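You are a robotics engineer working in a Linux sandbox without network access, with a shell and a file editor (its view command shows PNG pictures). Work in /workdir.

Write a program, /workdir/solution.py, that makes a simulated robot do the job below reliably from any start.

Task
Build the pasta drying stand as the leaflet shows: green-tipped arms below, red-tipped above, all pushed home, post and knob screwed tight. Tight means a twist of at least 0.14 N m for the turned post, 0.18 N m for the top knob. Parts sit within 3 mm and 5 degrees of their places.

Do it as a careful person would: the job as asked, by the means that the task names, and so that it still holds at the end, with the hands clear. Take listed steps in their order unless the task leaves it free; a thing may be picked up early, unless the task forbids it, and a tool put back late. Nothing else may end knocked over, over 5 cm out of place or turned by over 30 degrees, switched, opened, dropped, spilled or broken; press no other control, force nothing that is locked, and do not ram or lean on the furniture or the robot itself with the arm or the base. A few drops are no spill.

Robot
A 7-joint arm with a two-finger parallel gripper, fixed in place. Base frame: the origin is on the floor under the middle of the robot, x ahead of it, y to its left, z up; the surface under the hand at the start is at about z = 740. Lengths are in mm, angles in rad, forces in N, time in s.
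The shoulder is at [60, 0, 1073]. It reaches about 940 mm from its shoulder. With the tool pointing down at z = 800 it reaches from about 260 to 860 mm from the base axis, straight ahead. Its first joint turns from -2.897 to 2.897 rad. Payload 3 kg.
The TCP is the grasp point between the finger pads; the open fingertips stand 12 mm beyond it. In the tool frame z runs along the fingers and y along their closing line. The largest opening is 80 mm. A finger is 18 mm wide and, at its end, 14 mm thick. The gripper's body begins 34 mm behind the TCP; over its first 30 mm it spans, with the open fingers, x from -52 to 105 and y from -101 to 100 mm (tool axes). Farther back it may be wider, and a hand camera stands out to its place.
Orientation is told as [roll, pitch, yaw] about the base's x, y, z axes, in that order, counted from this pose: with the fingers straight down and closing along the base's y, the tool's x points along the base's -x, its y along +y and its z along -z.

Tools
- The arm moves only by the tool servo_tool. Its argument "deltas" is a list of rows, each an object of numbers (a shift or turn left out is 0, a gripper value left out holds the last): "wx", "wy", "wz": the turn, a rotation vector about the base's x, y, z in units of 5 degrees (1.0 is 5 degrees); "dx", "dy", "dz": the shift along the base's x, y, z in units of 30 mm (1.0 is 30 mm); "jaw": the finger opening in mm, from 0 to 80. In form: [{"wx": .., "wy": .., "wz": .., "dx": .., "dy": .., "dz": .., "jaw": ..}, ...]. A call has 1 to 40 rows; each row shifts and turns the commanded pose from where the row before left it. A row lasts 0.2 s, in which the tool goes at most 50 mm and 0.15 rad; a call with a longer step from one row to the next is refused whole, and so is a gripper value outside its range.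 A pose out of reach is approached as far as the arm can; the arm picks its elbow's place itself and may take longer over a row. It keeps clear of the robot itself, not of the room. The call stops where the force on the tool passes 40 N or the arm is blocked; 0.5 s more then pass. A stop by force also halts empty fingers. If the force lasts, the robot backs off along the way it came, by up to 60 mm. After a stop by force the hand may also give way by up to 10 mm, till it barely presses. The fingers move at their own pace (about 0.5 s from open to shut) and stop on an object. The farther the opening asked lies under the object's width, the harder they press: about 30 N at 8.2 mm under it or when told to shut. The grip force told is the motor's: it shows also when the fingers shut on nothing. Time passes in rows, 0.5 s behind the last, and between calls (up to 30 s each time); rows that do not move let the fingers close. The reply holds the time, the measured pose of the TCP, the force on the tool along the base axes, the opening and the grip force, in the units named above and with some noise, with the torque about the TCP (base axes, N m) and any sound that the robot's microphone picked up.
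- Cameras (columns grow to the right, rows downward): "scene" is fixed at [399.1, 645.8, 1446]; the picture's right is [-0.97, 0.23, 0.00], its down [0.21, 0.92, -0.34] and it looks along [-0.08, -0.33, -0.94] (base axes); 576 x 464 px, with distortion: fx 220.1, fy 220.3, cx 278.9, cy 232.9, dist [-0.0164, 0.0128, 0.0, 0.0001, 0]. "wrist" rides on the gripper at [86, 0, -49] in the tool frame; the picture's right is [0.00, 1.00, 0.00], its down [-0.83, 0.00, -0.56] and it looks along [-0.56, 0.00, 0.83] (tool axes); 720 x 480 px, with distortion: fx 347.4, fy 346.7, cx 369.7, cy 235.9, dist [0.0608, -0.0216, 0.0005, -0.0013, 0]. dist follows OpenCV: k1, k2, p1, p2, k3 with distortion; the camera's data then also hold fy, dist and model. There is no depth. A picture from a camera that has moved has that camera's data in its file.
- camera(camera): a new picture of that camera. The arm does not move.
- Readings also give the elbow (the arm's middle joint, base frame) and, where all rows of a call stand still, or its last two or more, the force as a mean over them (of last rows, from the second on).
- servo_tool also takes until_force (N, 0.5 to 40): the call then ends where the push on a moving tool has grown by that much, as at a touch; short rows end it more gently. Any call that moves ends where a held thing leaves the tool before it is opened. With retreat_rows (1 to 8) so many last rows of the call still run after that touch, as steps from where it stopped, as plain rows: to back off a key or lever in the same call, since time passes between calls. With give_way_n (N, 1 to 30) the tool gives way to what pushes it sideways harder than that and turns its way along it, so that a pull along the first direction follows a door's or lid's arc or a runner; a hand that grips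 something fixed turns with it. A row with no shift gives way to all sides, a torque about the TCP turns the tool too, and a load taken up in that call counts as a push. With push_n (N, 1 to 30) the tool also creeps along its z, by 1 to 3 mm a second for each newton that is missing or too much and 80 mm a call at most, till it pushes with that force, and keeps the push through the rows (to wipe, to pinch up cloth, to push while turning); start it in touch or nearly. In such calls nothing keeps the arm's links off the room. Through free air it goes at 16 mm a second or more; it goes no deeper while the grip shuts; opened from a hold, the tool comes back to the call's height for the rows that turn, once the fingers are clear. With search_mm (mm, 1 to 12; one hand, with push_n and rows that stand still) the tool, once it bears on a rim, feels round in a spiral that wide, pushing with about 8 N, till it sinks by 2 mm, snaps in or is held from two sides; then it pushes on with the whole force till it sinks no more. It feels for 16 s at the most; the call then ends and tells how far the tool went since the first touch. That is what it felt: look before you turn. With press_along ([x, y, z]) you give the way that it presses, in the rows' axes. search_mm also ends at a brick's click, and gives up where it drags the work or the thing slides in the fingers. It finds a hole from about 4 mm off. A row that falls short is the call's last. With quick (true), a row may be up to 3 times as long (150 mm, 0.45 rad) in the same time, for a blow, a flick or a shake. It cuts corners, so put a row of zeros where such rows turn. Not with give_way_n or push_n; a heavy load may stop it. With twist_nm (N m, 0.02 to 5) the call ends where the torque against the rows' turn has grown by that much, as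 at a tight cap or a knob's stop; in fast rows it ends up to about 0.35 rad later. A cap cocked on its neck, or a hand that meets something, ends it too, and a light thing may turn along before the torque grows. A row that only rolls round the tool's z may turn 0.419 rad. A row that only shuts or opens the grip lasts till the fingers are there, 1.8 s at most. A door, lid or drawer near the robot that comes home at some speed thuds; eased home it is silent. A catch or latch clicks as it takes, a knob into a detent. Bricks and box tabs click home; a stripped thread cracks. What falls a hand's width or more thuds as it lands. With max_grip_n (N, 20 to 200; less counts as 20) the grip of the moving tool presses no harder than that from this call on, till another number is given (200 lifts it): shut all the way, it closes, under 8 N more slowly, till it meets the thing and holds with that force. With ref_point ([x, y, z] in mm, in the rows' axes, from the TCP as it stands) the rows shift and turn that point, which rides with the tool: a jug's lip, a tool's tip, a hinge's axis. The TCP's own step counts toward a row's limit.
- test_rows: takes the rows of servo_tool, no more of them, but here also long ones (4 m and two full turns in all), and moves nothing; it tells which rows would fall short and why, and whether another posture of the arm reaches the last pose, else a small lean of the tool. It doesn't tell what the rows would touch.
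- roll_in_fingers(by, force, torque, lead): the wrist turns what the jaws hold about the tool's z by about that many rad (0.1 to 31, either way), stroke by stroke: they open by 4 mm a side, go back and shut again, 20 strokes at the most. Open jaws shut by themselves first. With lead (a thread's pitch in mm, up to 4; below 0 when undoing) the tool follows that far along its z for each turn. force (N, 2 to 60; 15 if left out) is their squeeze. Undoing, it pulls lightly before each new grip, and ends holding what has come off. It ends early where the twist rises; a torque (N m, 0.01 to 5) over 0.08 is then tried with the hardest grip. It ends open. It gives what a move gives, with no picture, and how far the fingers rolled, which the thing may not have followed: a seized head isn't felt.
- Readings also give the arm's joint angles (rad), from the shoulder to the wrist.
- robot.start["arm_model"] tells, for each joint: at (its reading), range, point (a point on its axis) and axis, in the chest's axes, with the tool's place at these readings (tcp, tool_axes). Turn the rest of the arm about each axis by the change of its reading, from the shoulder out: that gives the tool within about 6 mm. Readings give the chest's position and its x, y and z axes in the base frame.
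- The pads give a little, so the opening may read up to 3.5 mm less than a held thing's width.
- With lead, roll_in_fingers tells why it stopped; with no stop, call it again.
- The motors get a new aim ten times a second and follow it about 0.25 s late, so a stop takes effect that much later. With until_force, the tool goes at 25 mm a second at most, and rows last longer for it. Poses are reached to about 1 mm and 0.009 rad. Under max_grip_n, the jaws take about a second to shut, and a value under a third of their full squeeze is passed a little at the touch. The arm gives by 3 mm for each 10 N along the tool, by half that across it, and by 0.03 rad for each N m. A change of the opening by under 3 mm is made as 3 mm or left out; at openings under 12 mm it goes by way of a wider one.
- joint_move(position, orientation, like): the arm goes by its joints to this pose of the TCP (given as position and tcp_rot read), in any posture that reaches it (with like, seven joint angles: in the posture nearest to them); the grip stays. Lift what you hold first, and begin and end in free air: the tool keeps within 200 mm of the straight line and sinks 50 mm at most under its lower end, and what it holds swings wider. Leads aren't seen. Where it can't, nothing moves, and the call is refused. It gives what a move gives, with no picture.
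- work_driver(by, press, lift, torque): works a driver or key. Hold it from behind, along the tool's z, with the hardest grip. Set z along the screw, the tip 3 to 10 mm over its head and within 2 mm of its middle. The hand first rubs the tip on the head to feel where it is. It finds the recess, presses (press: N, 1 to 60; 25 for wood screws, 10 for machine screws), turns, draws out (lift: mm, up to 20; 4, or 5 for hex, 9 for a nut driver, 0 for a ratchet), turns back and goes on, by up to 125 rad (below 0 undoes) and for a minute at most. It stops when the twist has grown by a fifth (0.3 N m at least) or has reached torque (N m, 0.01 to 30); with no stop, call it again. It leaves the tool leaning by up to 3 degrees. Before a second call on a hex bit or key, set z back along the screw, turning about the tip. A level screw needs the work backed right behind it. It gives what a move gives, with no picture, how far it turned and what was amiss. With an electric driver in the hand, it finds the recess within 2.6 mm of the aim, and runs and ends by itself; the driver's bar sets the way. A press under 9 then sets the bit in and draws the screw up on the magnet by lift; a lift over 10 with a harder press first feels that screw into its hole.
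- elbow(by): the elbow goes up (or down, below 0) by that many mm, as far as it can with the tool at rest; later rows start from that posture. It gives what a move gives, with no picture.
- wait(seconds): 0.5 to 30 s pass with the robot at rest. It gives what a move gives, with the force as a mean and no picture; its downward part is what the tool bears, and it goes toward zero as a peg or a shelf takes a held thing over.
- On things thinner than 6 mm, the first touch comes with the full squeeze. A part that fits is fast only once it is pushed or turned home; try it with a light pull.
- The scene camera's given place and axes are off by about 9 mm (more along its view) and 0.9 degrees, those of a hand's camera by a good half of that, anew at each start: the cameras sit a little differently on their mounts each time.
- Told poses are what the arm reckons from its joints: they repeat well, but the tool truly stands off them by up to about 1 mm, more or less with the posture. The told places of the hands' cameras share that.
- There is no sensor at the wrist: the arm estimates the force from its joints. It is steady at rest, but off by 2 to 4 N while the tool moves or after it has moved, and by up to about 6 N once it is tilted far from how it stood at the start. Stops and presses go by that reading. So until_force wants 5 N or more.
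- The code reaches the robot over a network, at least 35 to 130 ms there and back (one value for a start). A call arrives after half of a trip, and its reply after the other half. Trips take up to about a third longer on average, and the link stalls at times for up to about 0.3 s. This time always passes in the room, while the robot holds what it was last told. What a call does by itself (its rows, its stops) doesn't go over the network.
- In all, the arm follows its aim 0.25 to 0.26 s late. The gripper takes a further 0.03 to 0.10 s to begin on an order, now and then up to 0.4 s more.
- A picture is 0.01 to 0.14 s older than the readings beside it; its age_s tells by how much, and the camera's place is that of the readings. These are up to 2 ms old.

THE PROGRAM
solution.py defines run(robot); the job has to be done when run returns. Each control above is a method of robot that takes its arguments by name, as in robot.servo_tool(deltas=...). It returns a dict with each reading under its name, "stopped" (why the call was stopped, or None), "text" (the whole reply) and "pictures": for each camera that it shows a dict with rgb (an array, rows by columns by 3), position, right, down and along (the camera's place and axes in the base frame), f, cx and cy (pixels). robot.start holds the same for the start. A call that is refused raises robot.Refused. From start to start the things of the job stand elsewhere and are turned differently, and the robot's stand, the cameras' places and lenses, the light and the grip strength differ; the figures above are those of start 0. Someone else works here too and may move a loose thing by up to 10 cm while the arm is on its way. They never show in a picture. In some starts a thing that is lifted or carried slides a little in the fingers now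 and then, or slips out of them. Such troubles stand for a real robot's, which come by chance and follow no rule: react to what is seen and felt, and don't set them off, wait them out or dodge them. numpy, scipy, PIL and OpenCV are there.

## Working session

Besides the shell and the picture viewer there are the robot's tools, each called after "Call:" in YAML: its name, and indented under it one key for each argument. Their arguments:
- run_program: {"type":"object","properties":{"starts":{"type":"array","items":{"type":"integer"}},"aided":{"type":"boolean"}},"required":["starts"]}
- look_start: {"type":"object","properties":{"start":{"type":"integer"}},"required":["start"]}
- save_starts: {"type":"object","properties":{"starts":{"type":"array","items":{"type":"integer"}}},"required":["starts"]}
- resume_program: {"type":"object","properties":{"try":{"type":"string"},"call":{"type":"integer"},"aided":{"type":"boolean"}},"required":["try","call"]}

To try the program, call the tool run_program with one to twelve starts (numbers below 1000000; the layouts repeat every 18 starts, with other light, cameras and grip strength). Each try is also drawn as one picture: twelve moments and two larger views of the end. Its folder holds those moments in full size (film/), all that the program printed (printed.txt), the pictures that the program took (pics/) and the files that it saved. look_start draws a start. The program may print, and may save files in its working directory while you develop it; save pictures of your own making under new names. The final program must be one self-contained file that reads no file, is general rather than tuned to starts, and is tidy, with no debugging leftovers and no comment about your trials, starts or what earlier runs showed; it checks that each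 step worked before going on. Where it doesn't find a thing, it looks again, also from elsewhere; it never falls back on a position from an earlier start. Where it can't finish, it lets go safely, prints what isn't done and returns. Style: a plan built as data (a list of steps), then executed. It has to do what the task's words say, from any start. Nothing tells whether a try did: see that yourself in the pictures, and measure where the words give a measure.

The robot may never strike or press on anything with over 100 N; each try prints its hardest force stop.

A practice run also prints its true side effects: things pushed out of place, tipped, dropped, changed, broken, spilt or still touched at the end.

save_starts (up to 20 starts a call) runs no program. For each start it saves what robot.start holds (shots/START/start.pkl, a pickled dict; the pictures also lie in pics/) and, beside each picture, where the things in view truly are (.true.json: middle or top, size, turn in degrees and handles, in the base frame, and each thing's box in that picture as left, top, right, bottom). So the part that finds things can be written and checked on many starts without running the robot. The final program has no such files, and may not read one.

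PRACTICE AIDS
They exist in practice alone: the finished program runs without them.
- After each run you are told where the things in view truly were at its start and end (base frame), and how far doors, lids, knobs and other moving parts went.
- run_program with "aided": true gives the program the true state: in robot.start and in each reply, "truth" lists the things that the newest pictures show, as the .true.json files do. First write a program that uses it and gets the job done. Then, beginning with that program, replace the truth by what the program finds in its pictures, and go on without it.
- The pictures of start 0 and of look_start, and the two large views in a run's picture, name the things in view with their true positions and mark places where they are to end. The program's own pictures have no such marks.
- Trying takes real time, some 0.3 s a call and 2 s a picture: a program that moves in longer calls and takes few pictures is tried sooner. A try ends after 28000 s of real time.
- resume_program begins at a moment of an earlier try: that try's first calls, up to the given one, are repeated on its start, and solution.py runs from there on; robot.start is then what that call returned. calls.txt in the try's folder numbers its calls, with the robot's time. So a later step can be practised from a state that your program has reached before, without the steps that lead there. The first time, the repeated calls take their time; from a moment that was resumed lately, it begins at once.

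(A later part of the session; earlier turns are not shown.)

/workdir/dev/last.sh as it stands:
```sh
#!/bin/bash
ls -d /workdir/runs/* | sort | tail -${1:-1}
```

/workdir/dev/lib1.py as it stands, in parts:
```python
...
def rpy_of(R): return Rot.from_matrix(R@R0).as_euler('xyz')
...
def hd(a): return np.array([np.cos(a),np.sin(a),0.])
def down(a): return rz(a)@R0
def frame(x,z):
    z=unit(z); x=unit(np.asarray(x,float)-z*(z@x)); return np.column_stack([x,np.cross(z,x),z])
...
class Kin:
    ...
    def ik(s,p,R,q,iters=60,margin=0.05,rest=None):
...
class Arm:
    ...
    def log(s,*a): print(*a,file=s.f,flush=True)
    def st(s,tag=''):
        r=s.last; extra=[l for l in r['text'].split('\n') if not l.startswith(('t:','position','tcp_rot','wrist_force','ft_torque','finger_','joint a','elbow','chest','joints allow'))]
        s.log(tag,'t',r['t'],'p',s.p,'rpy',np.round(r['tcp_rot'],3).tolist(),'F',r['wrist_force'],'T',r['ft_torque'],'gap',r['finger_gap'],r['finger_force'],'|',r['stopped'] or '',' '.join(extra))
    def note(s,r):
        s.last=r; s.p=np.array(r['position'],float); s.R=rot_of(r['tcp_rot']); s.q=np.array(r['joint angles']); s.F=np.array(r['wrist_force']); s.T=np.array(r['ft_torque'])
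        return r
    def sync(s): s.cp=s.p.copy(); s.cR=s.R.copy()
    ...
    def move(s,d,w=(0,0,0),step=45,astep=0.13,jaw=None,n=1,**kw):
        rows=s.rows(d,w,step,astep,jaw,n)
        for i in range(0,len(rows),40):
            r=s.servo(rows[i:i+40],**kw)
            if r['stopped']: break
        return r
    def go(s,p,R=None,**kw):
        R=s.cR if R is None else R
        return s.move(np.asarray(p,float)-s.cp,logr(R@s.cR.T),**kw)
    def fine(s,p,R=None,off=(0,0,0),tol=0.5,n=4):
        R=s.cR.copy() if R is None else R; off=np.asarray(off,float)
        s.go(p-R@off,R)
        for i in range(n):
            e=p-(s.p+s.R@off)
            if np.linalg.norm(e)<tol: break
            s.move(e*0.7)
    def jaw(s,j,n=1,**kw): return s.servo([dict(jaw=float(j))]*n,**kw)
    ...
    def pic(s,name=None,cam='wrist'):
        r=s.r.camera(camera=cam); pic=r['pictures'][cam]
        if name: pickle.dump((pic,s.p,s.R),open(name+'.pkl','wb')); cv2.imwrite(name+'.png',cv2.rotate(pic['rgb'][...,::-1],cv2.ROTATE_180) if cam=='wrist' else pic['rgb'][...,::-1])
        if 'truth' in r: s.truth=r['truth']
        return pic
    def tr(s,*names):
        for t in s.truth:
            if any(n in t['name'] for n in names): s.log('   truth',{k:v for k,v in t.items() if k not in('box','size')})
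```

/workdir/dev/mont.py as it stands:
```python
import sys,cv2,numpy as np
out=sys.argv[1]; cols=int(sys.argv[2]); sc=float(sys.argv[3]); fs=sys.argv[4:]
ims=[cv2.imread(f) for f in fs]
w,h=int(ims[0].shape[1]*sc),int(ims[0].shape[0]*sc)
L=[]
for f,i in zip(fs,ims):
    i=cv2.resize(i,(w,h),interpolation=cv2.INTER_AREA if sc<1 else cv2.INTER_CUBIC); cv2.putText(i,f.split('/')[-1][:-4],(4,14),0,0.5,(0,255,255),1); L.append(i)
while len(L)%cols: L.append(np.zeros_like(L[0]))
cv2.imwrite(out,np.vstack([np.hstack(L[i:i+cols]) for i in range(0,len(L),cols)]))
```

```bash
cd /workdir; d=$(dev/last.sh); cat $d/log.txt; cat $d/calls.txt | tail -14; python3 dev/mont.py dev/m.png 2 1 $d/p0.png $d/p1.png $d/p2.png $d/p4.png
```

```text
ease t 25.8 p [236.  553.1 867. ] rpy [-0.3, 1.567, -0.782] F [-4.3, -4.0, 9.8] T [-0.4, -0.37, -0.36] gap 27.3 28.3 |  
open t 27.4 p [235.9 553.1 867. ] rpy [-0.34, 1.567, -0.822] F [-4.3, -2.7, 4.2] T [-0.3, -0.38, -0.37] gap 79.6 0.0 |  mean force: [-4.33, -2.72, 4.19]
   truth {'name': 'marble foot', 'centre': [236.0, 553.0, 758.0], 'yaw': -33.0, 'tilt': 0, 'foot_top_z': [740.0, 776.0]}
   truth {'name': 'turned post', 'centre': [236.0, 553.0, 874.0], 'yaw': -27.0, 'tilt': 0, 'foot_top_z': [767.0, 980.0]}
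over t 32.4 p [ 236.   553.  1052.5] rpy [-0.002, 0.003, 1.269] F [1.6, 2.0, -0.5] T [-0.14, 0.15, -0.11] gap 79.6 0.1 |  
   truth {'name': 'marble foot', 'centre': [236.0, 553.0, 758.0], 'yaw': -33.0, 'tilt': 0, 'foot_top_z': [740.0, 776.0]}
   truth {'name': 'turned post', 'centre': [236.0, 553.0, 874.0], 'yaw': -27.0, 'tilt': 0, 'foot_top_z': [767.0, 980.0]}
at t 34.5 p [236.  552.7 954.1] rpy [-0.002, 0.002, 1.267] F [0.0, 0.7, 1.2] T [0.08, -0.03, 0.08] gap 30.4 0.1 |  
shut t 35.6 p [235.8 552.7 954. ] rpy [-0.002, 0.002, 1.267] F [0.0, 0.7, 0.8] T [0.11, 0.03, 0.11] gap 9.9 28.5 |  mean force: [-0.06, 0.76, 0.62]
   truth {'name': 'marble foot', 'centre': [236.0, 553.0, 758.0], 'yaw': -33.0, 'tilt': 0, 'foot_top_z': [740.0, 776.0]}
   truth {'name': 'turned post', 'centre': [236.0, 553.0, 874.0], 'yaw': -27.0, 'tilt': 0, 'foot_top_z': [767.0, 980.0]}
roll t 72.4 p [235.4 552.9 952.1] rpy [-0.004, -0.005, 0.68] F [0.0, 0.3, 0.2] T [0.19, 0.04, -0.05] gap 17.7 0.1 |  mean force: [-0.06, 0.29, 0.21] fingers rolled: 10.001 strokes: 5
   truth {'name': 'marble foot', 'centre': [236.0, 553.0, 758.0], 'yaw': -33.0, 'tilt': 0, 'foot_top_z': [740.0, 776.0]}
   truth {'name': 'turned post', 'centre': [236.0, 553.0, 872.0], 'yaw': 119.0, 'tilt': 0, 'foot_top_z': [765.0, 978.0]}
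roll t 109.3 p [236.6 553.2 950.5] rpy [-0.007, -0.002, 0.096] F [0.9, 1.3, -0.2] T [-0.06, 0.24, 0.03] gap 17.7 0.0 |  mean force: [0.92, 1.32, -0.1] fingers rolled: 10.001 strokes: 4
   truth {'name': 'marble foot', 'centre': [236.0, 553.0, 758.0], 'yaw': -34.0, 'tilt': 0, 'foot_top_z': [740.0, 776.0]}
   truth {'name': 'turned post', 'centre': [236.0, 553.0, 870.0], 'yaw': -96.0, 'tilt': 0, 'foot_top_z': [763.0, 976.0]}
roll t 142.0 p [237.1 552.4 949. ] rpy [0.002, 0.012, 1.098] F [-0.8, 0.3, 1.2] T [0.01, -0.03, -0.09] gap 17.9 0.1 | it turns too hard, or the strokes slip, at about 0.19 N m mean force: [-0.62, 0.41, 0.86] fingers rolled: 5.079 strokes: 4 stopped: it turns too hard, or the strokes slip, at about 0.19 N m
   truth {'name': 'marble foot', 'centre': [235.0, 549.0, 758.0], 'yaw': -38.0, 'tilt': 0, 'foot_top_z': [740.0, 776.0]}
   truth {'name': 'turned post', 'centre': [235.0, 549.0, 869.0], 'yaw': -22.0, 'tilt': 0, 'foot_top_z': [762.0, 975.0]}
30 29.9 s servo_tool
31 32.4 s joint_move
32 32.4 s camera
33 33.5 s servo_tool
34 34.5 s servo_tool
35 34.6 s camera
36 35.6 s servo_tool
37 35.6 s camera
38 72.4 s roll_in_fingers
39 72.5 s camera
40 109.3 s roll_in_fingers
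41 109.4 s camera
42 142.0 s roll_in_fingers
43 142.1 s camera
```

View /workdir/dev/m.png

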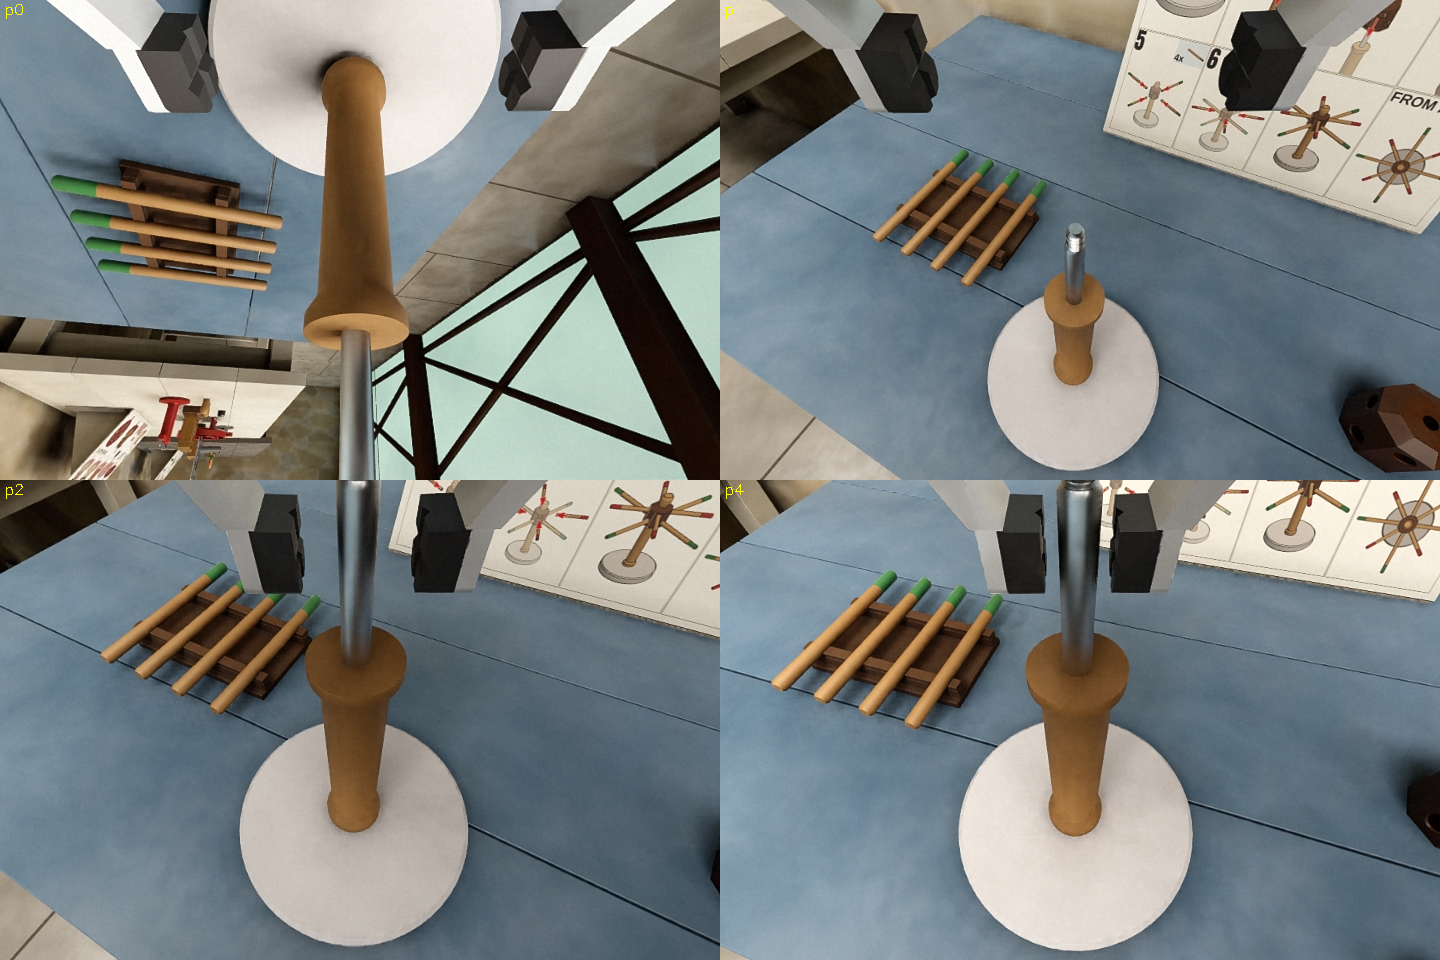

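```bash
cd /workdir; ls; ls runs
```

```text
dev
pics
runs
shots
solution.py
start0
002_start1
003_start7
004_start1
005_start1
006_start3
007_start3
```

```bash
cd /workdir; cat dev/lib1.py > solution.py; cat >> solution.py <<'E'
def run(robot):
    a=Arm(robot)
    foot=np.array([236,553,762.])
    def yaws():
        a.pic(); return [(t['name'][-4:],t['centre'],t['yaw']) for t in a.truth if 'post' in t['name'] or 'foot' in t['name']]
    a.log(a.q, a.last["joints allow a turn about the tool's z of"])
    y=rpy_of(a.R)[2]
    a.move([0,0,0],[0,0,a.q[6]+3.3]); a.log(a.q); y=rpy_of(a.R)[2]
    a.fine(foot+[0,0,188],down(y)); a.st('at')
    a.jaw(0); a.st('shut')
    a.move([0,0,-0.8],[0,0,-np.radians(240)],astep=0.2 if 0 else 0.14); a.st('turned'); a.log(yaws())
    for i in range(18):
        a.move([0,0,0],[0,0,-np.radians(4)]); a.log(np.degrees(rpy_of(a.R)[2]).round(1),a.F,a.T,yaws())
    a.jaw(20); a.st('open'); a.log(yaws())
E
```

```text
(no output)
```

Call:
resume_program:
  try: "007_start3"
  call: 40
  aided: true

```text
start 3: the program crashed; ended at 109 s after 0 calls; force stops 0; side effects: none; picture: runs/008_start3/film.png
truly, at the start (base frame, mm): marble foot middle [236.0, 553.0, 758.0], turned -33.0 degrees; arm hub middle [479.0, 428.0, 768.0], turned 169.0 degrees; long green-tipped arm middle [121.0, 819.0, 764.0], turned -45.0 degrees; long green-tipped arm middle [151.0, 789.0, 764.0], turned -45.0 degrees; long green-tipped arm middle [181.0, 759.0, 764.0], turned -45.0 degrees; long green-tipped arm middle [211.0, 730.0, 764.0], turned -45.0 degrees; short red-tipped arm middle [588.0, 352.0, 764.0], turned -45.0 degrees; short red-tipped arm middle [618.0, 323.0, 764.0], turned -45.0 degrees; short red-tipped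 arm middle [648.0, 293.0, 764.0], turned -45.0 degrees; short red-tipped arm middle [677.0, 263.0, 764.0], turned -45.0 degrees; turned post middle [416.0, 662.0, 758.0], turned -85.0 degrees; top knob middle [364.0, 365.0, 757.0], turned 55.0 degrees
truly, at the end (base frame, mm): marble foot middle [236.0, 553.0, 758.0], turned -34.0 degrees; arm hub middle [479.0, 428.0, 768.0], turned 169.0 degrees; long green-tipped arm middle [121.0, 819.0, 764.0], turned -45.0 degrees; long green-tipped arm middle [151.0, 789.0, 764.0], turned -45.0 degrees; long green-tipped arm middle [181.0, 759.0, 764.0], turned -45.0 degrees; long green-tipped arm middle [211.0, 730.0, 764.0], turned -45.0 degrees; short red-tipped arm middle [588.0, 352.0, 764.0], turned -45.0 degrees; short red-tipped arm middle [618.0, 323.0, 764.0], turned -45.0 degrees; short red-tipped arm middle [648.0, 293.0, 764.0], turned -45.0 degrees; short red-tipped arm middle [677.0, 263.0, 764.0], turned -45.0 degrees; turned post middle [236.0, 553.0, 870.0], turned -96.0 degrees; top knob middle [364.0, 365.0, 757.0], turned 55.0 degrees
Traceback (most recent call last):
  File "solution.py", line 107, in run
    a.log(a.q, a.last["joints allow a turn about the tool's z of"])
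               ~~~~~~^^^^^^^^^^^^^^^^^^^^^^^^^^^^^^^^^^^^^^^^^^^^^
KeyError: "joints allow a turn about the tool's z of"
```

```bash
cd /workdir; d=$(dev/last.sh); cat $d/log.txt
```

```text
(no output)
```

```bash
cd /workdir; sed -i '/a.log(a.q, a.last/d; s/a.q\[6\]+3.3/a.q[6]+3.55/' solution.py
```

```text
(no output)
```

Call:
resume_program:
  try: "007_start3"
  call: 40
  aided: true

```text
start 3: the program ran to its end; ended at 146 s after 46 calls; force stops 0; side effects: none; picture: runs/009_start3/film.png
truly, at the start (base frame, mm): marble foot middle [236.0, 553.0, 758.0], turned -33.0 degrees; arm hub middle [479.0, 428.0, 768.0], turned 169.0 degrees; long green-tipped arm middle [121.0, 819.0, 764.0], turned -45.0 degrees; long green-tipped arm middle [151.0, 789.0, 764.0], turned -45.0 degrees; long green-tipped arm middle [181.0, 759.0, 764.0], turned -45.0 degrees; long green-tipped arm middle [211.0, 730.0, 764.0], turned -45.0 degrees; short red-tipped arm middle [588.0, 352.0, 764.0], turned -45.0 degrees; short red-tipped arm middle [618.0, 323.0, 764.0], turned -45.0 degrees; short red-tipped arm middle [648.0, 293.0, 764.0], turned -45.0 degrees; short red-tipped arm middle [677.0, 263.0, 764.0], turned -45.0 degrees; turned post middle [416.0, 662.0, 758.0], turned -85.0 degrees; top knob middle [364.0, 365.0, 757.0], turned 55.0 degrees
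truly, at the end (base frame, mm): marble foot middle [236.0, 553.0, 758.0], turned -43.0 degrees; arm hub middle [479.0, 428.0, 768.0], turned 169.0 degrees; long green-tipped arm middle [121.0, 819.0, 764.0], turned -45.0 degrees; long green-tipped arm middle [151.0, 789.0, 764.0], turned -45.0 degrees; long green-tipped arm middle [181.0, 759.0, 764.0], turned -45.0 degrees; long green-tipped arm middle [211.0, 730.0, 764.0], turned -45.0 degrees; short red-tipped arm middle [588.0, 352.0, 764.0], turned -45.0 degrees; short red-tipped arm middle [618.0, 323.0, 764.0], turned -45.0 degrees; short red-tipped arm middle [648.0, 293.0, 764.0], turned -45.0 degrees; short red-tipped arm middle [677.0, 263.0, 764.0], turned -45.0 degrees; turned post middle [236.0, 553.0, 869.0], turned -29.0 degrees; top knob middle [364.0, 365.0, 757.0], turned 55.0 degrees
```

```bash
cd /workdir; d=$(dev/last.sh); cat $d/log.txt
```

```text
[ 0.26  0.48  1.06  2.05 -0.53  0.92 -3.28]
at t 120.6 p [235.9 552.7 950.3] rpy [0.0, -0.007, -1.395] F [0.0, -0.1, 0.3] T [0.07, 0.11, -0.12] gap 17.7 0.0 |  
shut t 121.5 p [236.1 552.8 949.7] rpy [0.002, -0.007, -1.395] F [0.0, 0.1, 0.6] T [0.07, 0.1, -0.08] gap 9.9 27.7 |  mean force: [0.09, -0.01, 0.74]
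turned t 128.1 p [237.  551.8 948.8] rpy [0.0, -0.007, 0.693] F [2.1, -0.8, 0.0] T [-0.06, -0.03, -0.05] gap 9.9 27.9 |  
[('foot', [237.0, 552.0, 758.0], -36.0), ('post', [237.0, 552.0, 869.0], 24.0)]
36.0 [ 3.  -1.4 -0.5] [ 0.05  0.14 -0.02] [('foot', [237.0, 552.0, 758.0], -36.0), ('post', [237.0, 552.0, 869.0], 21.0)]
31.8 [ 3.4 -1.4  0.7] [-0.12  0.07 -0.04] [('foot', [236.0, 551.0, 758.0], -36.0), ('post', [236.0, 551.0, 869.0], 16.0)]
28.0 [ 2.  -2.   1.2] [-0.02  0.08  0.  ] [('foot', [236.0, 551.0, 758.0], -36.0), ('post', [236.0, 551.0, 869.0], 13.0)]
23.9 [ 0.6 -3.   1.8] [-0.07  0.13  0.01] [('foot', [235.0, 551.0, 758.0], -37.0), ('post', [235.0, 552.0, 869.0], 9.0)]
19.9 [-0.3 -2.5  1.2] [ 0.    0.11 -0.06] [('foot', [235.0, 551.0, 758.0], -37.0), ('post', [235.0, 552.0, 869.0], 5.0)]
15.9 [-1.2 -2.  -0.1] [-0.09  0.02 -0.11] [('foot', [234.0, 552.0, 758.0], -38.0), ('post', [234.0, 552.0, 869.0], 1.0)]
12.1 [-1.6 -1.4  0.7] [-0.06  0.13 -0.1 ] [('foot', [234.0, 552.0, 758.0], -38.0), ('post', [234.0, 552.0, 869.0], -3.0)]
8.0 [-2.1 -2.2  1.1] [-0.16  0.23 -0.01] [('foot', [234.0, 552.0, 758.0], -38.0), ('post', [234.0, 552.0, 869.0], -7.0)]
4.3 [-2.  -3.   1.5] [0.07 0.04 0.03] [('foot', [234.0, 552.0, 758.0], -38.0), ('post', [234.0, 552.0, 869.0], -11.0)]
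0.3 [-1.8 -2.3  1.6] [0.1  0.12 0.04] [('foot', [234.0, 552.0, 758.0], -38.0), ('post', [234.0, 552.0, 869.0], -14.0)]
-3.9 [-2.3 -2.1  1.5] [ 0.1  -0.05  0.13] [('foot', [233.0, 553.0, 758.0], -39.0), ('post', [234.0, 553.0, 869.0], -15.0)]
-7.7 [-2.9 -1.9  1.3] [ 0.01 -0.14  0.22] [('foot', [233.0, 553.0, 758.0], -39.0), ('post', [234.0, 553.0, 869.0], -19.0)]
-11.9 [-3.6 -0.1  1.5] [ 0.   -0.17  0.12] [('foot', [234.0, 554.0, 758.0], -40.0), ('post', [234.0, 554.0, 869.0], -23.0)]
-15.7 [-2.7  2.   1.4] [-0.03 -0.14  0.14] [('foot', [234.0, 554.0, 758.0], -41.0), ('post', [234.0, 554.0, 869.0], -26.0)]
-20.0 [1.1 2.  0.3] [-0.08 -0.01 -0.01] [('foot', [236.0, 553.0, 758.0], -43.0), ('post', [236.0, 553.0, 869.0], -28.0)]
-23.6 [2.5 1.4 0.1] [-0.13  0.1   0.07] [('foot', [236.0, 553.0, 758.0], -43.0), ('post', [236.0, 553.0, 869.0], -29.0)]
-27.8 [ 2.  -0.3  1.3] [-0.04  0.07  0.1 ] [('foot', [236.0, 553.0, 758.0], -43.0), ('post', [236.0, 553.0, 869.0], -29.0)]
-31.9 [ 0.5  1.3 -0.6] [-0.03  0.19 -0.02] [('foot', [236.0, 553.0, 758.0], -43.0), ('post', [236.0, 553.0, 869.0], -29.0)]
open t 146.3 p [235.8 552.5 949.7] rpy [-0.001, -0.005, -0.556] F [0.2, 0.5, 1.7] T [0.02, 0.13, -0.05] gap 20.0 0.2 |  mean force: [0.37, 0.95, 0.71]
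[('foot', [236.0, 553.0, 758.0], -43.0), ('post', [236.0, 553.0, 869.0], -29.0)]
```

```bash
cd /workdir; cat dev/lib1.py > solution.py; cat >> solution.py <<'E'
def run(robot):
    a=Arm(robot); K=Kin(pickle.load(open('/workdir/shots/3/start.pkl','rb')))
    foot=np.array([235,549,762.]); hub=np.array([479,428,740.]); knob=np.array([364,365,740.])
    def jm(p,R):
        rad=np.arctan2(p[1],p[0]-60); y=rpy_of(R)[2]; q7=(rad-y+0.8+np.pi)%(2*np.pi)-np.pi-0.8
        a.jm(p,R,K.ik(p,R,[rad,0.3,0,2,0,1,q7]))
    a.jaw(60); a.move([0,0,90]); R=down(np.radians(79))
    jm(hub+[0,0,290],R); a.go(hub+[0,0,80],jaw=80); a.fine(hub+[0,0,38],R); a.jaw(0); a.st('hub shut'); a.pic('h0')
    a.move([0,0,260]); a.st('lifted'); a.fine(foot+[0,0,213+38+8],R); a.st('over'); a.pic('h1'); a.tr('hub','post')
    a.move([0,0,-20],step=3,until_force=8); a.st('down')
    a.move([0,0,-60],step=5,until_force=8); a.st('down'); a.pic('h2'); a.tr('hub','post','foot')
    a.jaw(80); a.move([0,0,80]); a.pic('h3'); a.tr('hub','post','foot')
    a.go(knob+[0,0,290]);a.go(knob+[0,0,80],jaw=60); a.fine(knob+[0,0,20],R); a.jaw(0); a.st('knob shut'); a.pic('k0')
    a.move([0,0,270]); a.st('lifted'); a.fine(foot+[0,0,213+20+8],R); a.st('over'); a.pic('k1'); a.tr('knob','post')
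    a.move([0,0,-25],step=3,until_force=8); a.st('down'); a.pic('k2'); a.tr('knob','hub','post','foot')
    a.jaw(45); a.pic('k3'); a.tr('knob','hub','post','foot')
    a.note(robot.roll_in_fingers(by=19,force=20,torque=0.1,lead=1.25)); a.sync(); a.st('roll'); a.pic('k4'); a.tr('knob','hub','post','foot')
E
```

```text
(no output)
```

Call:
resume_program:
  try: "007_start3"
  call: 42
  aided: true

```text
start 3: the program ran to its end; ended at 252 s after 38 calls; force stops 0; side effects: none; picture: runs/010_start3/film.png
truly, at the start (base frame, mm): marble foot middle [236.0, 553.0, 758.0], turned -33.0 degrees; arm hub middle [479.0, 428.0, 768.0], turned 169.0 degrees; long green-tipped arm middle [121.0, 819.0, 764.0], turned -45.0 degrees; long green-tipped arm middle [151.0, 789.0, 764.0], turned -45.0 degrees; long green-tipped arm middle [181.0, 759.0, 764.0], turned -45.0 degrees; long green-tipped arm middle [211.0, 730.0, 764.0], turned -45.0 degrees; short red-tipped arm middle [588.0, 352.0, 764.0], turned -45.0 degrees; short red-tipped arm middle [618.0, 323.0, 764.0], turned -45.0 degrees; short red-tipped arm middle [648.0, 293.0, 764.0], turned -45.0 degrees; short red-tipped arm middle [677.0, 263.0, 764.0], turned -45.0 degrees; turned post middle [416.0, 662.0, 758.0], turned -85.0 degrees; top knob middle [364.0, 365.0, 757.0], turned 55.0 degrees
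truly, at the end (base frame, mm): marble foot middle [236.0, 549.0, 758.0], turned -38.0 degrees; arm hub middle [235.0, 549.0, 935.0], turned 170.0 degrees; long green-tipped arm middle [121.0, 819.0, 764.0], turned -45.0 degrees; long green-tipped arm middle [151.0, 789.0, 764.0], turned -45.0 degrees; long green-tipped arm middle [181.0, 759.0, 764.0], turned -45.0 degrees; long green-tipped arm middle [211.0, 730.0, 764.0], turned -45.0 degrees; short red-tipped arm middle [588.0, 352.0, 764.0], turned -45.0 degrees; short red-tipped arm middle [618.0, 323.0, 764.0], turned -45.0 degrees; short red-tipped arm middle [648.0, 293.0, 764.0], turned -45.0 degrees; short red-tipped arm middle [677.0, 263.0, 764.0], turned -45.0 degrees; turned post middle [236.0, 549.0, 869.0], turned -22.0 degrees; top knob middle [236.0, 549.0, 984.0], turned 136.0 degrees
```

```bash
cd /workdir; d=$(dev/last.sh); cat $d/log.txt; tail -4 $d/calls.txt; python3 dev/mont.py dev/m.png 3 0.75 $d/h0.png $d/h1.png $d/h3.png $d/k1.png $d/k3.png $d/k4.png
```

```text
hub shut t 151.4 p [479.2 428.1 778.3] rpy [-0.004, 0.004, 1.38] F [-0.8, 2.3, 4.2] T [0.03, -0.23, -0.03] gap 58.0 27.6 |  mean force: [-0.62, 1.5, 3.11]
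lifted t 153.3 p [ 478.8  427.3 1037.5] rpy [0.0, 0.005, 1.379] F [-0.9, 1.6, -0.6] T [-0.02, 0.03, -0.04] gap 58.2 28.0 |  
over t 156.9 p [ 235.   548.8 1021.3] rpy [-0.002, 0.003, 1.379] F [0.5, 2.2, 0.5] T [-0.11, 0.1, -0.07] gap 58.0 27.3 |  
   truth {'name': 'arm hub', 'centre': [235.0, 550.0, 1011.0], 'yaw': 168.0, 'tilt': 1, 'foot_top_z': [983.0, 1039.0]}
   truth {'name': 'turned post', 'centre': [235.0, 549.0, 869.0], 'yaw': -22.0, 'tilt': 0, 'foot_top_z': [762.0, 975.0]}
down t 159.0 p [ 234.5  548.4 1000.5] rpy [-0.002, 0.003, 1.379] F [0.6, 1.5, 0.4] T [-0.03, 0.15, 0.14] gap 58.0 27.9 |  
down t 162.2 p [235.2 548.4 945.5] rpy [-0.002, 0.003, 1.379] F [-1.0, -0.2, 1.9] T [-0.09, -0.13, 0.07] gap 58.0 27.5 | stopped in row 12: the force on the tool changed by as much as was asked; the commanded pose now lies on the row's line, as far along as the tool got stopped in row 12: the force on the tool changed by as much as was asked; the commanded pose now lies on the row's line, as far along as the tool got
   truth {'name': 'marble foot', 'centre': [235.0, 549.0, 758.0], 'yaw': -38.0, 'tilt': 0, 'foot_top_z': [740.0, 776.0]}
   truth {'name': 'arm hub', 'centre': [235.0, 549.0, 935.0], 'yaw': 168.0, 'tilt': 1, 'foot_top_z': [907.0, 964.0]}
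   truth {'name': 'turned post', 'centre': [235.0, 549.0, 869.0], 'yaw': -22.0, 'tilt': 0, 'foot_top_z': [762.0, 975.0]}
   truth {'name': 'marble foot', 'centre': [236.0, 549.0, 758.0], 'yaw': -38.0, 'tilt': 0, 'foot_top_z': [740.0, 776.0]}
   truth {'name': 'arm hub', 'centre': [235.0, 549.0, 935.0], 'yaw': 170.0, 'tilt': 0, 'foot_top_z': [907.0, 963.0]}
   truth {'name': 'turned post', 'centre': [236.0, 549.0, 869.0], 'yaw': -22.0, 'tilt': 0, 'foot_top_z': [762.0, 975.0]}
knob shut t 173.5 p [363.5 365.5 759.7] rpy [-0.002, -0.002, 1.381] F [0.7, 0.8, 1.0] T [-0.06, 0.11, 0.04] gap 31.2 28.6 |  mean force: [0.84, 0.68, 0.91]
lifted t 175.3 p [ 363.3  365.1 1029.9] rpy [-0.002, -0.003, 1.381] F [0.4, 0.9, 0.6] T [0.06, 0.22, -0.11] gap 31.2 27.8 |  
over t 177.1 p [ 234.8  549.1 1002.9] rpy [-0.002, -0.003, 1.381] F [0.6, 0.5, 0.8] T [0.05, 0.08, 0.06] gap 31.2 28.1 |  
   truth {'name': 'turned post', 'centre': [236.0, 549.0, 869.0], 'yaw': -22.0, 'tilt': 0, 'foot_top_z': [762.0, 975.0]}
   truth {'name': 'top knob', 'centre': [235.0, 548.0, 1000.0], 'yaw': 55.0, 'tilt': 0, 'foot_top_z': [983.0, 1017.0]}
down t 179.3 p [235.8 549.6 990.5] rpy [-0.002, -0.003, 1.381] F [0.2, 1.3, 1.5] T [-0.08, 0.06, 0.18] gap 31.2 27.9 | stopped in row 7: the force on the tool changed by as much as was asked; the commanded pose now lies on the row's line, as far along as the tool got stopped in row 7: the force on the tool changed by as much as was asked; the commanded pose now lies on the row's line, as far along as the tool got
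   truth {'name': 'marble foot', 'centre': [236.0, 549.0, 758.0], 'yaw': -38.0, 'tilt': 0, 'foot_top_z': [740.0, 776.0]}
   truth {'name': 'arm hub', 'centre': [235.0, 549.0, 935.0], 'yaw': 170.0, 'tilt': 0, 'foot_top_z': [907.0, 963.0]}
   truth {'name': 'turned post', 'centre': [236.0, 549.0, 869.0], 'yaw': -22.0, 'tilt': 0, 'foot_top_z': [762.0, 975.0]}
   truth {'name': 'top knob', 'centre': [236.0, 549.0, 988.0], 'yaw': 55.0, 'tilt': 0, 'foot_top_z': [971.0, 1005.0]}
   truth {'name': 'marble foot', 'centre': [236.0, 549.0, 758.0], 'yaw': -38.0, 'tilt': 0, 'foot_top_z': [740.0, 776.0]}
   truth {'name': 'arm hub', 'centre': [235.0, 549.0, 935.0], 'yaw': 170.0, 'tilt': 0, 'foot_top_z': [907.0, 963.0]}
   truth {'name': 'turned post', 'centre': [236.0, 549.0, 869.0], 'yaw': -22.0, 'tilt': 0, 'foot_top_z': [762.0, 975.0]}
   truth {'name': 'top knob', 'centre': [236.0, 549.0, 988.0], 'yaw': 55.0, 'tilt': 0, 'foot_top_z': [971.0, 1005.0]}
roll t 251.7 p [235.5 548.6 986.2] rpy [-0.003, -0.005, -0.368] F [-0.4, 1.5, 1.1] T [-0.08, -0.01, 0.0] gap 48.4 0.1 |  mean force: [-0.43, 1.61, 0.97] fingers rolled: 17.453 strokes: 7
   truth {'name': 'marble foot', 'centre': [236.0, 549.0, 758.0], 'yaw': -38.0, 'tilt': 0, 'foot_top_z': [740.0, 776.0]}
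   truth {'name': 'arm hub', 'centre': [235.0, 549.0, 935.0], 'yaw': 170.0, 'tilt': 0, 'foot_top_z': [907.0, 963.0]}
   truth {'name': 'turned post', 'centre': [236.0, 549.0, 869.0], 'yaw': -22.0, 'tilt': 0, 'foot_top_z': [762.0, 975.0]}
   truth {'name': 'top knob', 'centre': [236.0, 549.0, 984.0], 'yaw': 136.0, 'tilt': 0, 'foot_top_z': [967.0, 1001.0]}
77 180.3 s servo_tool
78 180.4 s camera
79 251.7 s roll_in_fingers
80 251.7 s camera
```

View /workdir/dev/m.png

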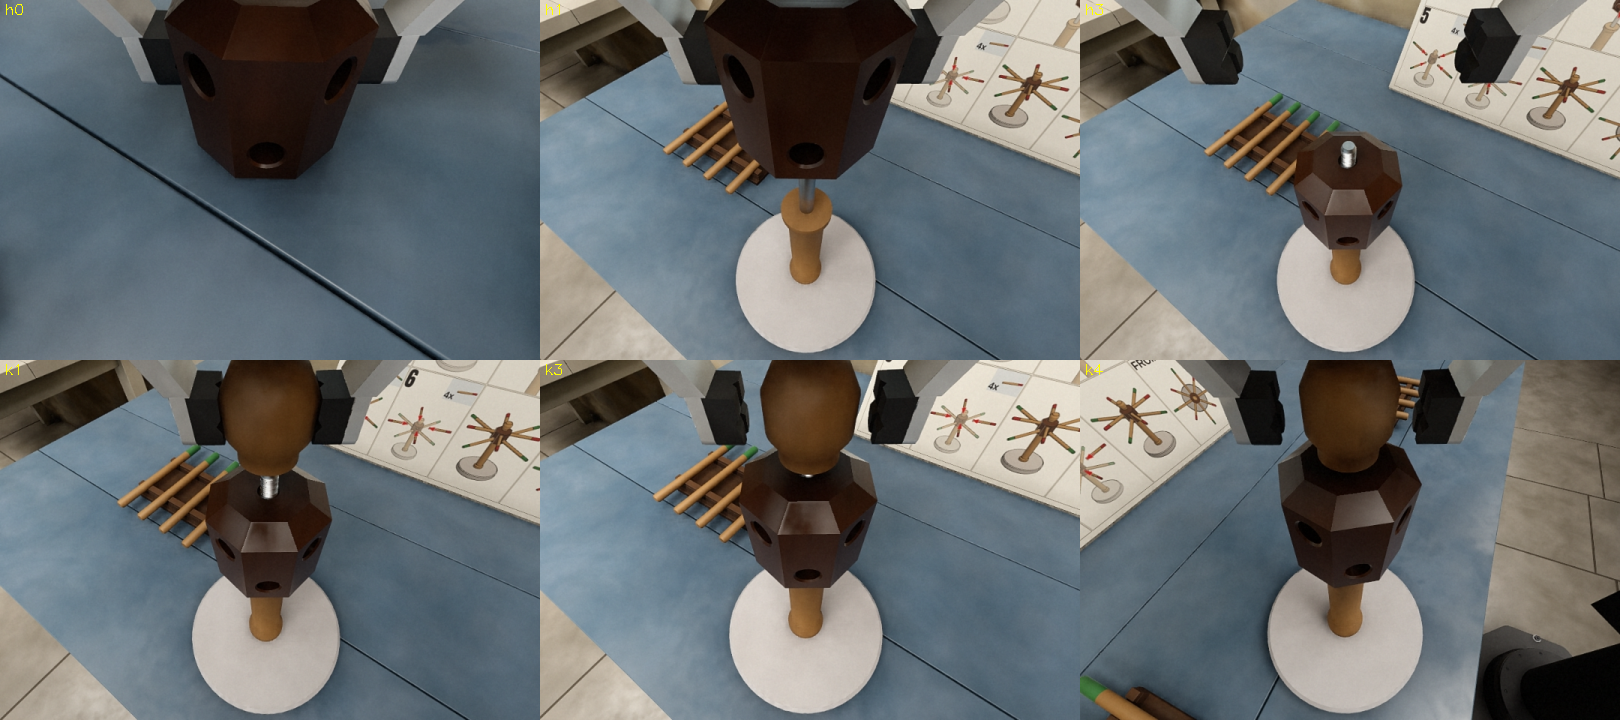

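```bash
cd /workdir
cat dev/lib1.py > solution.py; cat >> solution.py <<'E'
def run(robot):
    a=Arm(robot)
    foot=np.array([235.7,549,762.])
    def yaws():
        a.pic(); return ' '.join(f"{t['name'][-4:]} {t['centre']} {t['yaw']}" for t in a.truth if 'tipped' not in t['name']).replace('.0','')
    for i in range(3):
        a.note(robot.roll_in_fingers(by=12,force=20,torque=0.08,lead=1.25)); a.sync(); a.st('roll'); a.log(yaws())
        if a.last['stopped']: break
    a.move([0,0,0],[0,0,a.q[6]+2.0]); y=rpy_of(a.R)[2]
    a.fine(foot+[0,0,201+20],down(y)); a.st('at')
    a.jaw(0); a.st('shut')
    a.move([0,0,-6],n=3); a.st('press'); a.log(yaws())
    for i in range(24):
        a.move([0,0,0],[0,0,-np.radians(4)]); a.log(np.degrees(rpy_of(a.R)[2]).round(1),a.F,a.T,yaws(),[l for l in a.last['text'].split('\n') if 'sound' in l or 'crack' in l])
    a.jaw(50); a.st('open'); a.log(yaws())
E
```

```text
(no output)
```

Call:
resume_program:
  try: "010_start3"
  call: 79
  aided: true

```text
start 3: the program ran to its end; ended at 389 s after 60 calls; force stops 0; side effects: none; picture: runs/011_start3/film.png
truly, at the start (base frame, mm): marble foot middle [236.0, 553.0, 758.0], turned -33.0 degrees; arm hub middle [479.0, 428.0, 768.0], turned 169.0 degrees; long green-tipped arm middle [121.0, 819.0, 764.0], turned -45.0 degrees; long green-tipped arm middle [151.0, 789.0, 764.0], turned -45.0 degrees; long green-tipped arm middle [181.0, 759.0, 764.0], turned -45.0 degrees; long green-tipped arm middle [211.0, 730.0, 764.0], turned -45.0 degrees; short red-tipped arm middle [588.0, 352.0, 764.0], turned -45.0 degrees; short red-tipped arm middle [618.0, 323.0, 764.0], turned -45.0 degrees; short red-tipped arm middle [648.0, 293.0, 764.0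], turned -45.0 degrees; short red-tipped arm middle [677.0, 263.0, 764.0], turned -45.0 degrees; turned post middle [416.0, 662.0, 758.0], turned -85.0 degrees; top knob middle [364.0, 365.0, 757.0], turned 55.0 degrees
truly, at the end (base frame, mm): marble foot middle [232.0, 559.0, 758.0], turned -49.0 degrees; arm hub middle [232.0, 559.0, 935.0], turned 148.0 degrees; long green-tipped arm middle [121.0, 819.0, 764.0], turned -45.0 degrees; long green-tipped arm middle [151.0, 789.0, 764.0], turned -45.0 degrees; long green-tipped arm middle [181.0, 759.0, 764.0], turned -45.0 degrees; long green-tipped arm middle [211.0, 730.0, 764.0], turned -45.0 degrees; short red-tipped arm middle [588.0, 352.0, 764.0], turned -45.0 degrees; short red-tipped arm middle [618.0, 323.0, 764.0], turned -45.0 degrees; short red-tipped arm middle [648.0, 293.0, 764.0], turned -45.0 degrees; short red-tipped arm middle [677.0, 263.0, 764.0], turned -45.0 degrees; turned post middle [232.0, 559.0, 869.0], turned -43.0 degrees; top knob middle [232.0, 559.0, 980.0], turned 28.0 degrees
```

```bash
cd /workdir; d=$(dev/last.sh); cat $d/log.txt; grep -n roll $d/calls.txt
```

```text
roll t 309.1 p [235.2 548.5 984.2] rpy [-0.01, 0.005, 0.203] F [0.8, 0.7, 1.7] T [-0.1, 0.07, -0.12] gap 48.4 0.1 |  mean force: [0.86, 0.57, 1.8] fingers rolled: 12.008 strokes: 5
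foot [236, 549, 758] -38  hub [235, 549, 935] 170 post [236, 549, 869] -22 knob [236, 549, 982] 170
roll t 359.4 p [235.7 548.5 982.4] rpy [0.007, 0.015, 2.447] F [-0.5, 1.0, 0.4] T [0.02, 0.01, -0.07] gap 48.9 0.0 | the twist at the wrist rose to the torque asked for mean force: [-0.63, 1.01, 0.35] fingers rolled: 7.767 strokes: 5 stopped: the twist at the wrist rose to the torque asked for
foot [236, 549, 758] -38  hub [235, 549, 935] 169 post [236, 549, 869] -23 knob [236, 549, 980] 64
at t 363.2 p [235.7 548.7 983.4] rpy [0.002, -0.002, -2.876] F [-1.3, 0.2, -0.6] T [0.11, 0.08, 0.01] gap 48.9 0.0 |  
shut t 364.8 p [235.8 548.8 983.3] rpy [0.002, -0.003, -2.876] F [-2.3, -3.4, -0.1] T [0.16, 0.04, 0.02] gap 30.7 28.2 |  mean force: [-2.08, -2.46, -0.16]
press t 366.0 p [235.8 548.9 983.2] rpy [0.0, 0.0, -2.876] F [-2.5, -4.7, 12.2] T [0.08, 0.0, 0.01] gap 30.7 28.3 |  
foot [236, 549, 758] -38  hub [235, 549, 935] 169 post [236, 549, 869] -23 knob [236, 549, 980] 64
-168.4 [-1.8 -3.5 12.6] [-0.12  0.07  0.19] foot [236, 549, 758] -38  hub [235, 549, 935] 168 post [236, 549, 869] -23 knob [236, 549, 980] 61 []
-172.4 [-1.3 -2.6 13.5] [-0.07  0.1   0.09] foot [236, 549, 758] -38  hub [235, 549, 935] 166 post [236, 549, 869] -26 knob [236, 549, 980] 57 []
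-176.0 [ 0.3 -3.7 12.4] [0.   0.12 0.14] foot [236, 549, 758] -38  hub [235, 549, 935] 163 post [236, 549, 869] -29 knob [236, 549, 980] 54 []
179.8 [-0.5 -3.7 13.6] [-0.19  0.09  0.11] foot [236, 549, 758] -38  hub [235, 549, 935] 160 post [236, 549, 869] -32 knob [236, 549, 980] 50 []
175.8 [ 0.8 -5.6 13.5] [-0.05  0.12  0.17] foot [236, 549, 758] -38  hub [235, 549, 935] 160 post [236, 549, 869] -32 knob [236, 549, 980] 49 []
171.9 [ 1.  -4.7 13.6] [-0.33  0.09  0.26] foot [236, 549, 758] -38  hub [235, 549, 935] 160 post [236, 549, 869] -32 knob [236, 549, 980] 47 []
168.0 [ 2.2 -6.5 13.4] [-0.25  0.14  0.3 ] foot [236, 549, 758] -38  hub [235, 549, 935] 159 post [235, 549, 869] -32 knob [235, 549, 980] 45 []
164.0 [ 1.9 -5.6 14.6] [-0.33  0.1   0.32] foot [235, 549, 758] -39  hub [235, 549, 935] 159 post [235, 549, 869] -33 knob [235, 549, 980] 43 []
159.8 [ 2.9 -5.8 13.4] [-0.24  0.17  0.17] foot [235, 549, 758] -39  hub [235, 549, 935] 159 post [235, 549, 869] -33 knob [235, 549, 980] 43 []
155.6 [ 2.  -4.9 13.4] [-0.12  0.29  0.17] foot [235, 549, 758] -39  hub [235, 549, 935] 159 post [235, 549, 869] -33 knob [235, 549, 980] 43 []
151.4 [ 0.6 -5.1 13.9] [-0.08  0.25  0.1 ] foot [235, 549, 758] -39  hub [235, 549, 935] 159 post [235, 549, 869] -33 knob [235, 549, 980] 43 []
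147.6 [-1.4 -8.2 14.2] [-0.04  0.18  0.1 ] foot [235, 549, 758] -39  hub [234, 550, 935] 159 post [235, 549, 869] -33 knob [235, 550, 980] 42 []
144.0 [ 0.4 -3.3 13.8] [-0.18  0.24  0.32] foot [233, 550, 758] -40  hub [233, 551, 935] 157 post [233, 550, 869] -34 knob [233, 550, 980] 41 []
140.0 [-2.1 -4.4 13.3] [0.04 0.17 0.44] foot [233, 551, 758] -41  hub [233, 551, 935] 157 post [233, 551, 869] -35 knob [233, 551, 980] 39 []
136.1 [-5.4 -4.3 13.9] [-0.16  0.06  0.34] foot [233, 551, 758] -42  hub [233, 552, 935] 156 post [233, 551, 869] -35 knob [233, 551, 980] 37 []
131.5 [-3.8 -1.1 11.5] [-0.13  0.29  0.07] foot [232, 552, 758] -43  hub [232, 553, 935] 155 post [232, 552, 869] -37 knob [232, 553, 980] 35 []
128.0 [-3.2 -6.7 13.5] [-0.07  0.28  0.23] foot [232, 552, 758] -43  hub [232, 553, 935] 155 post [232, 552, 869] -37 knob [232, 553, 980] 35 []
123.7 [-5.4 -4.9 13.8] [-0.06  0.11  0.21] foot [231, 553, 758] -43  hub [231, 553, 935] 154 post [232, 553, 869] -37 knob [232, 553, 980] 34 []
119.9 [-6.9 -4.3 14. ] [0.06 0.19 0.03] foot [231, 554, 758] -44  hub [231, 554, 935] 154 post [231, 554, 869] -38 knob [231, 554, 980] 33 []
115.7 [-6.9 -3.8 12.7] [ 0.06  0.07 -0.01] foot [231, 555, 758] -45  hub [231, 555, 935] 153 post [231, 555, 869] -39 knob [231, 555, 980] 33 []
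111.8 [-5.5 -5.6 12.5] [0.02 0.13 0.13] foot [231, 555, 758] -45  hub [231, 555, 935] 153 post [231, 555, 869] -39 knob [231, 555, 980] 32 []
108.1 [-5.7 -0.7 12.1] [-0.09  0.25  0.28] foot [231, 556, 758] -46  hub [231, 557, 935] 151 post [231, 557, 869] -40 knob [231, 557, 980] 31 []
103.9 [-6.5 -0.4 11. ] [ 0.08 -0.05  0.22] foot [231, 558, 758] -48  hub [231, 558, 935] 150 post [231, 558, 869] -41 knob [231, 558, 980] 30 []
99.8 [-3.5  2.8  8.4] [-0.01 -0.16  0.26] foot [232, 559, 758] -49  hub [232, 559, 935] 148 post [232, 559, 869] -43 knob [233, 559, 980] 28 []
open t 388.8 p [233.6 551.3 982. ] rpy [-0.004, -0.007, 1.742] F [-0.2, -0.3, -0.4] T [-0.01, -0.07, 0.03] gap 49.9 0.1 |  mean force: [-0.11, -0.06, -0.16]
foot [232, 559, 758] -49  hub [232, 559, 935] 148 post [232, 559, 869] -43 knob [232, 559, 980] 28
38:38 72.4 s roll_in_fingers
40:40 109.3 s roll_in_fingers
42:42 142.0 s roll_in_fingers
79:79 251.7 s roll_in_fingers
80:80 309.1 s roll_in_fingers
82:82 359.4 s roll_in_fingers
```

```bash
cd /workdir
python3 - <<'E'
exec(open('/workdir/dev/lib1.py').read())
from scipy.optimize import least_squares
Kc=np.array([[347.4,0,369.7],[0,346.7,235.9],[0,0,1]]); D=np.array([0.0608,-0.0216,0.0005,-0.0013,0])
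def px(x,y,off=0): return np.array([719-(230+((x-off)+.5)/2.3-.5),479-(120+(y+.5)/2.3-.5)])
def vert(k,ap,z): a=np.radians(180+22.5*k); r=ap/np.cos(np.pi/8); return [r*np.cos(a),r*np.sin(a),z]
def model(g,h):
    zs,at=g[:2]
    return np.array([vert(-1,29,0),vert(1,29,0),vert(-1,29,zs),vert(1,29,zs),vert(-3,29,zs),vert(3,29,zs),vert(-3,29,0),vert(3,29,0),vert(-1,at,56),vert(1,at,56),vert(-3,at,56),vert(3,at,56),[-29,0,h],[0,0,56]])
o0=np.array([px(*p) for p in [(208,470),(353,470),(202,194),(368,196),(103,160),(462,161),(125,413),(434,415),(231,127),(342,128),(178,111),(391,112),(280,401),(283,99)]])
o1=np.array([px(*p,552) for p in [(765,477),(912,477),(757,197),(924,198),(659,162),(1022,163),(680,418),(993,421),(783,128),(894,129),(729,113),(944,114),(840,266),(840,102)]])
def res(x):
    r=[]
    for o,h,pp in((o0,x[2],x[4:10]),(o1,x[3],x[10:16])):
        r.append((cv2.projectPoints(model(x,h),pp[:3],pp[3:],Kc,D)[0][:,0]-o).ravel())
    return np.concatenate(r)
x0=[48,21,12,36]
for o,h in((o0,12),(o1,36)):
    ok,r,t=cv2.solvePnP(model(x0,h),o,Kc,D,flags=cv2.SOLVEPNP_SQPNP); x0=list(x0)+list(r.ravel())+list(t.ravel())
s=least_squares(res,x0); print(s.x[:4],np.abs(s.fun).max(), s.x[7:10])
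E
```

```text
[48.96 17.89 13.92 38.33] 3.538865884008544 [ -0.75 -19.26 161.46]
```

```bash
cd /workdir; cat >> dev/lib1.py <<'E'
def jmd(a,K,p,R):
    rad=np.arctan2(p[1],p[0]-60); y=rpy_of(R)[2]; q7=(rad-y+0.8+np.pi)%(2*np.pi)-np.pi-0.8
    a.jm(p,R,K.ik(p,R,[rad,0.3,0,2,0,1,q7]))
def things(a,*names):
    a.pic(); return ' '.join(f"{t['name'][-8:]} {t['centre']} {t['yaw']} {t['tilt']}" for t in a.truth if any(n in t['name'] for n in names) and (t['centre'][2]>800 or 'foot' in t['name'])).replace('.0','')
E
cat dev/lib1.py > solution.py; cat >> solution.py <<'E'
def run(robot):
    a=Arm(robot); K=Kin(pickle.load(open('/workdir/shots/3/start.pkl','rb')))
    hub=np.array([232.3,559,907.]); arm=np.array([211,730,764.])
    a.move([0,0,70]); R=frame(hd(np.radians(45)),-UP)
    jmd(a,K,arm+[0,0,290],R); a.go(arm+[0,0,50],jaw=30); a.fine(arm,R); a.pic('a0'); a.jaw(0); a.st('shut'); a.pic('a1')
    a.move([0,0,290]); u=hd(np.radians(148)); R=frame(u,-UP); H=hub+[0,0,14]
    p=H+u*(29+85+25); jmd(a,K,p+[0,0,130],R); a.fine(p,R); a.pic('a2'); a.st('before')
    a.fine(H+u*(29+85+3),R); a.pic('a3'); a.st('near'); a.log(things(a,'foot','hub','arm'))
    for i in range(14):
        a.move(-u*2,n=2); a.log(round((a.p-H)@u-114,1),(a.F@a.R).round(1),a.T,things(a,'foot','hub','arm'),[l for l in a.last['text'].split('\n') if 'sound' in l or 'click' in l])
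    a.pic('a4')
E
```

```text
(no output)
```

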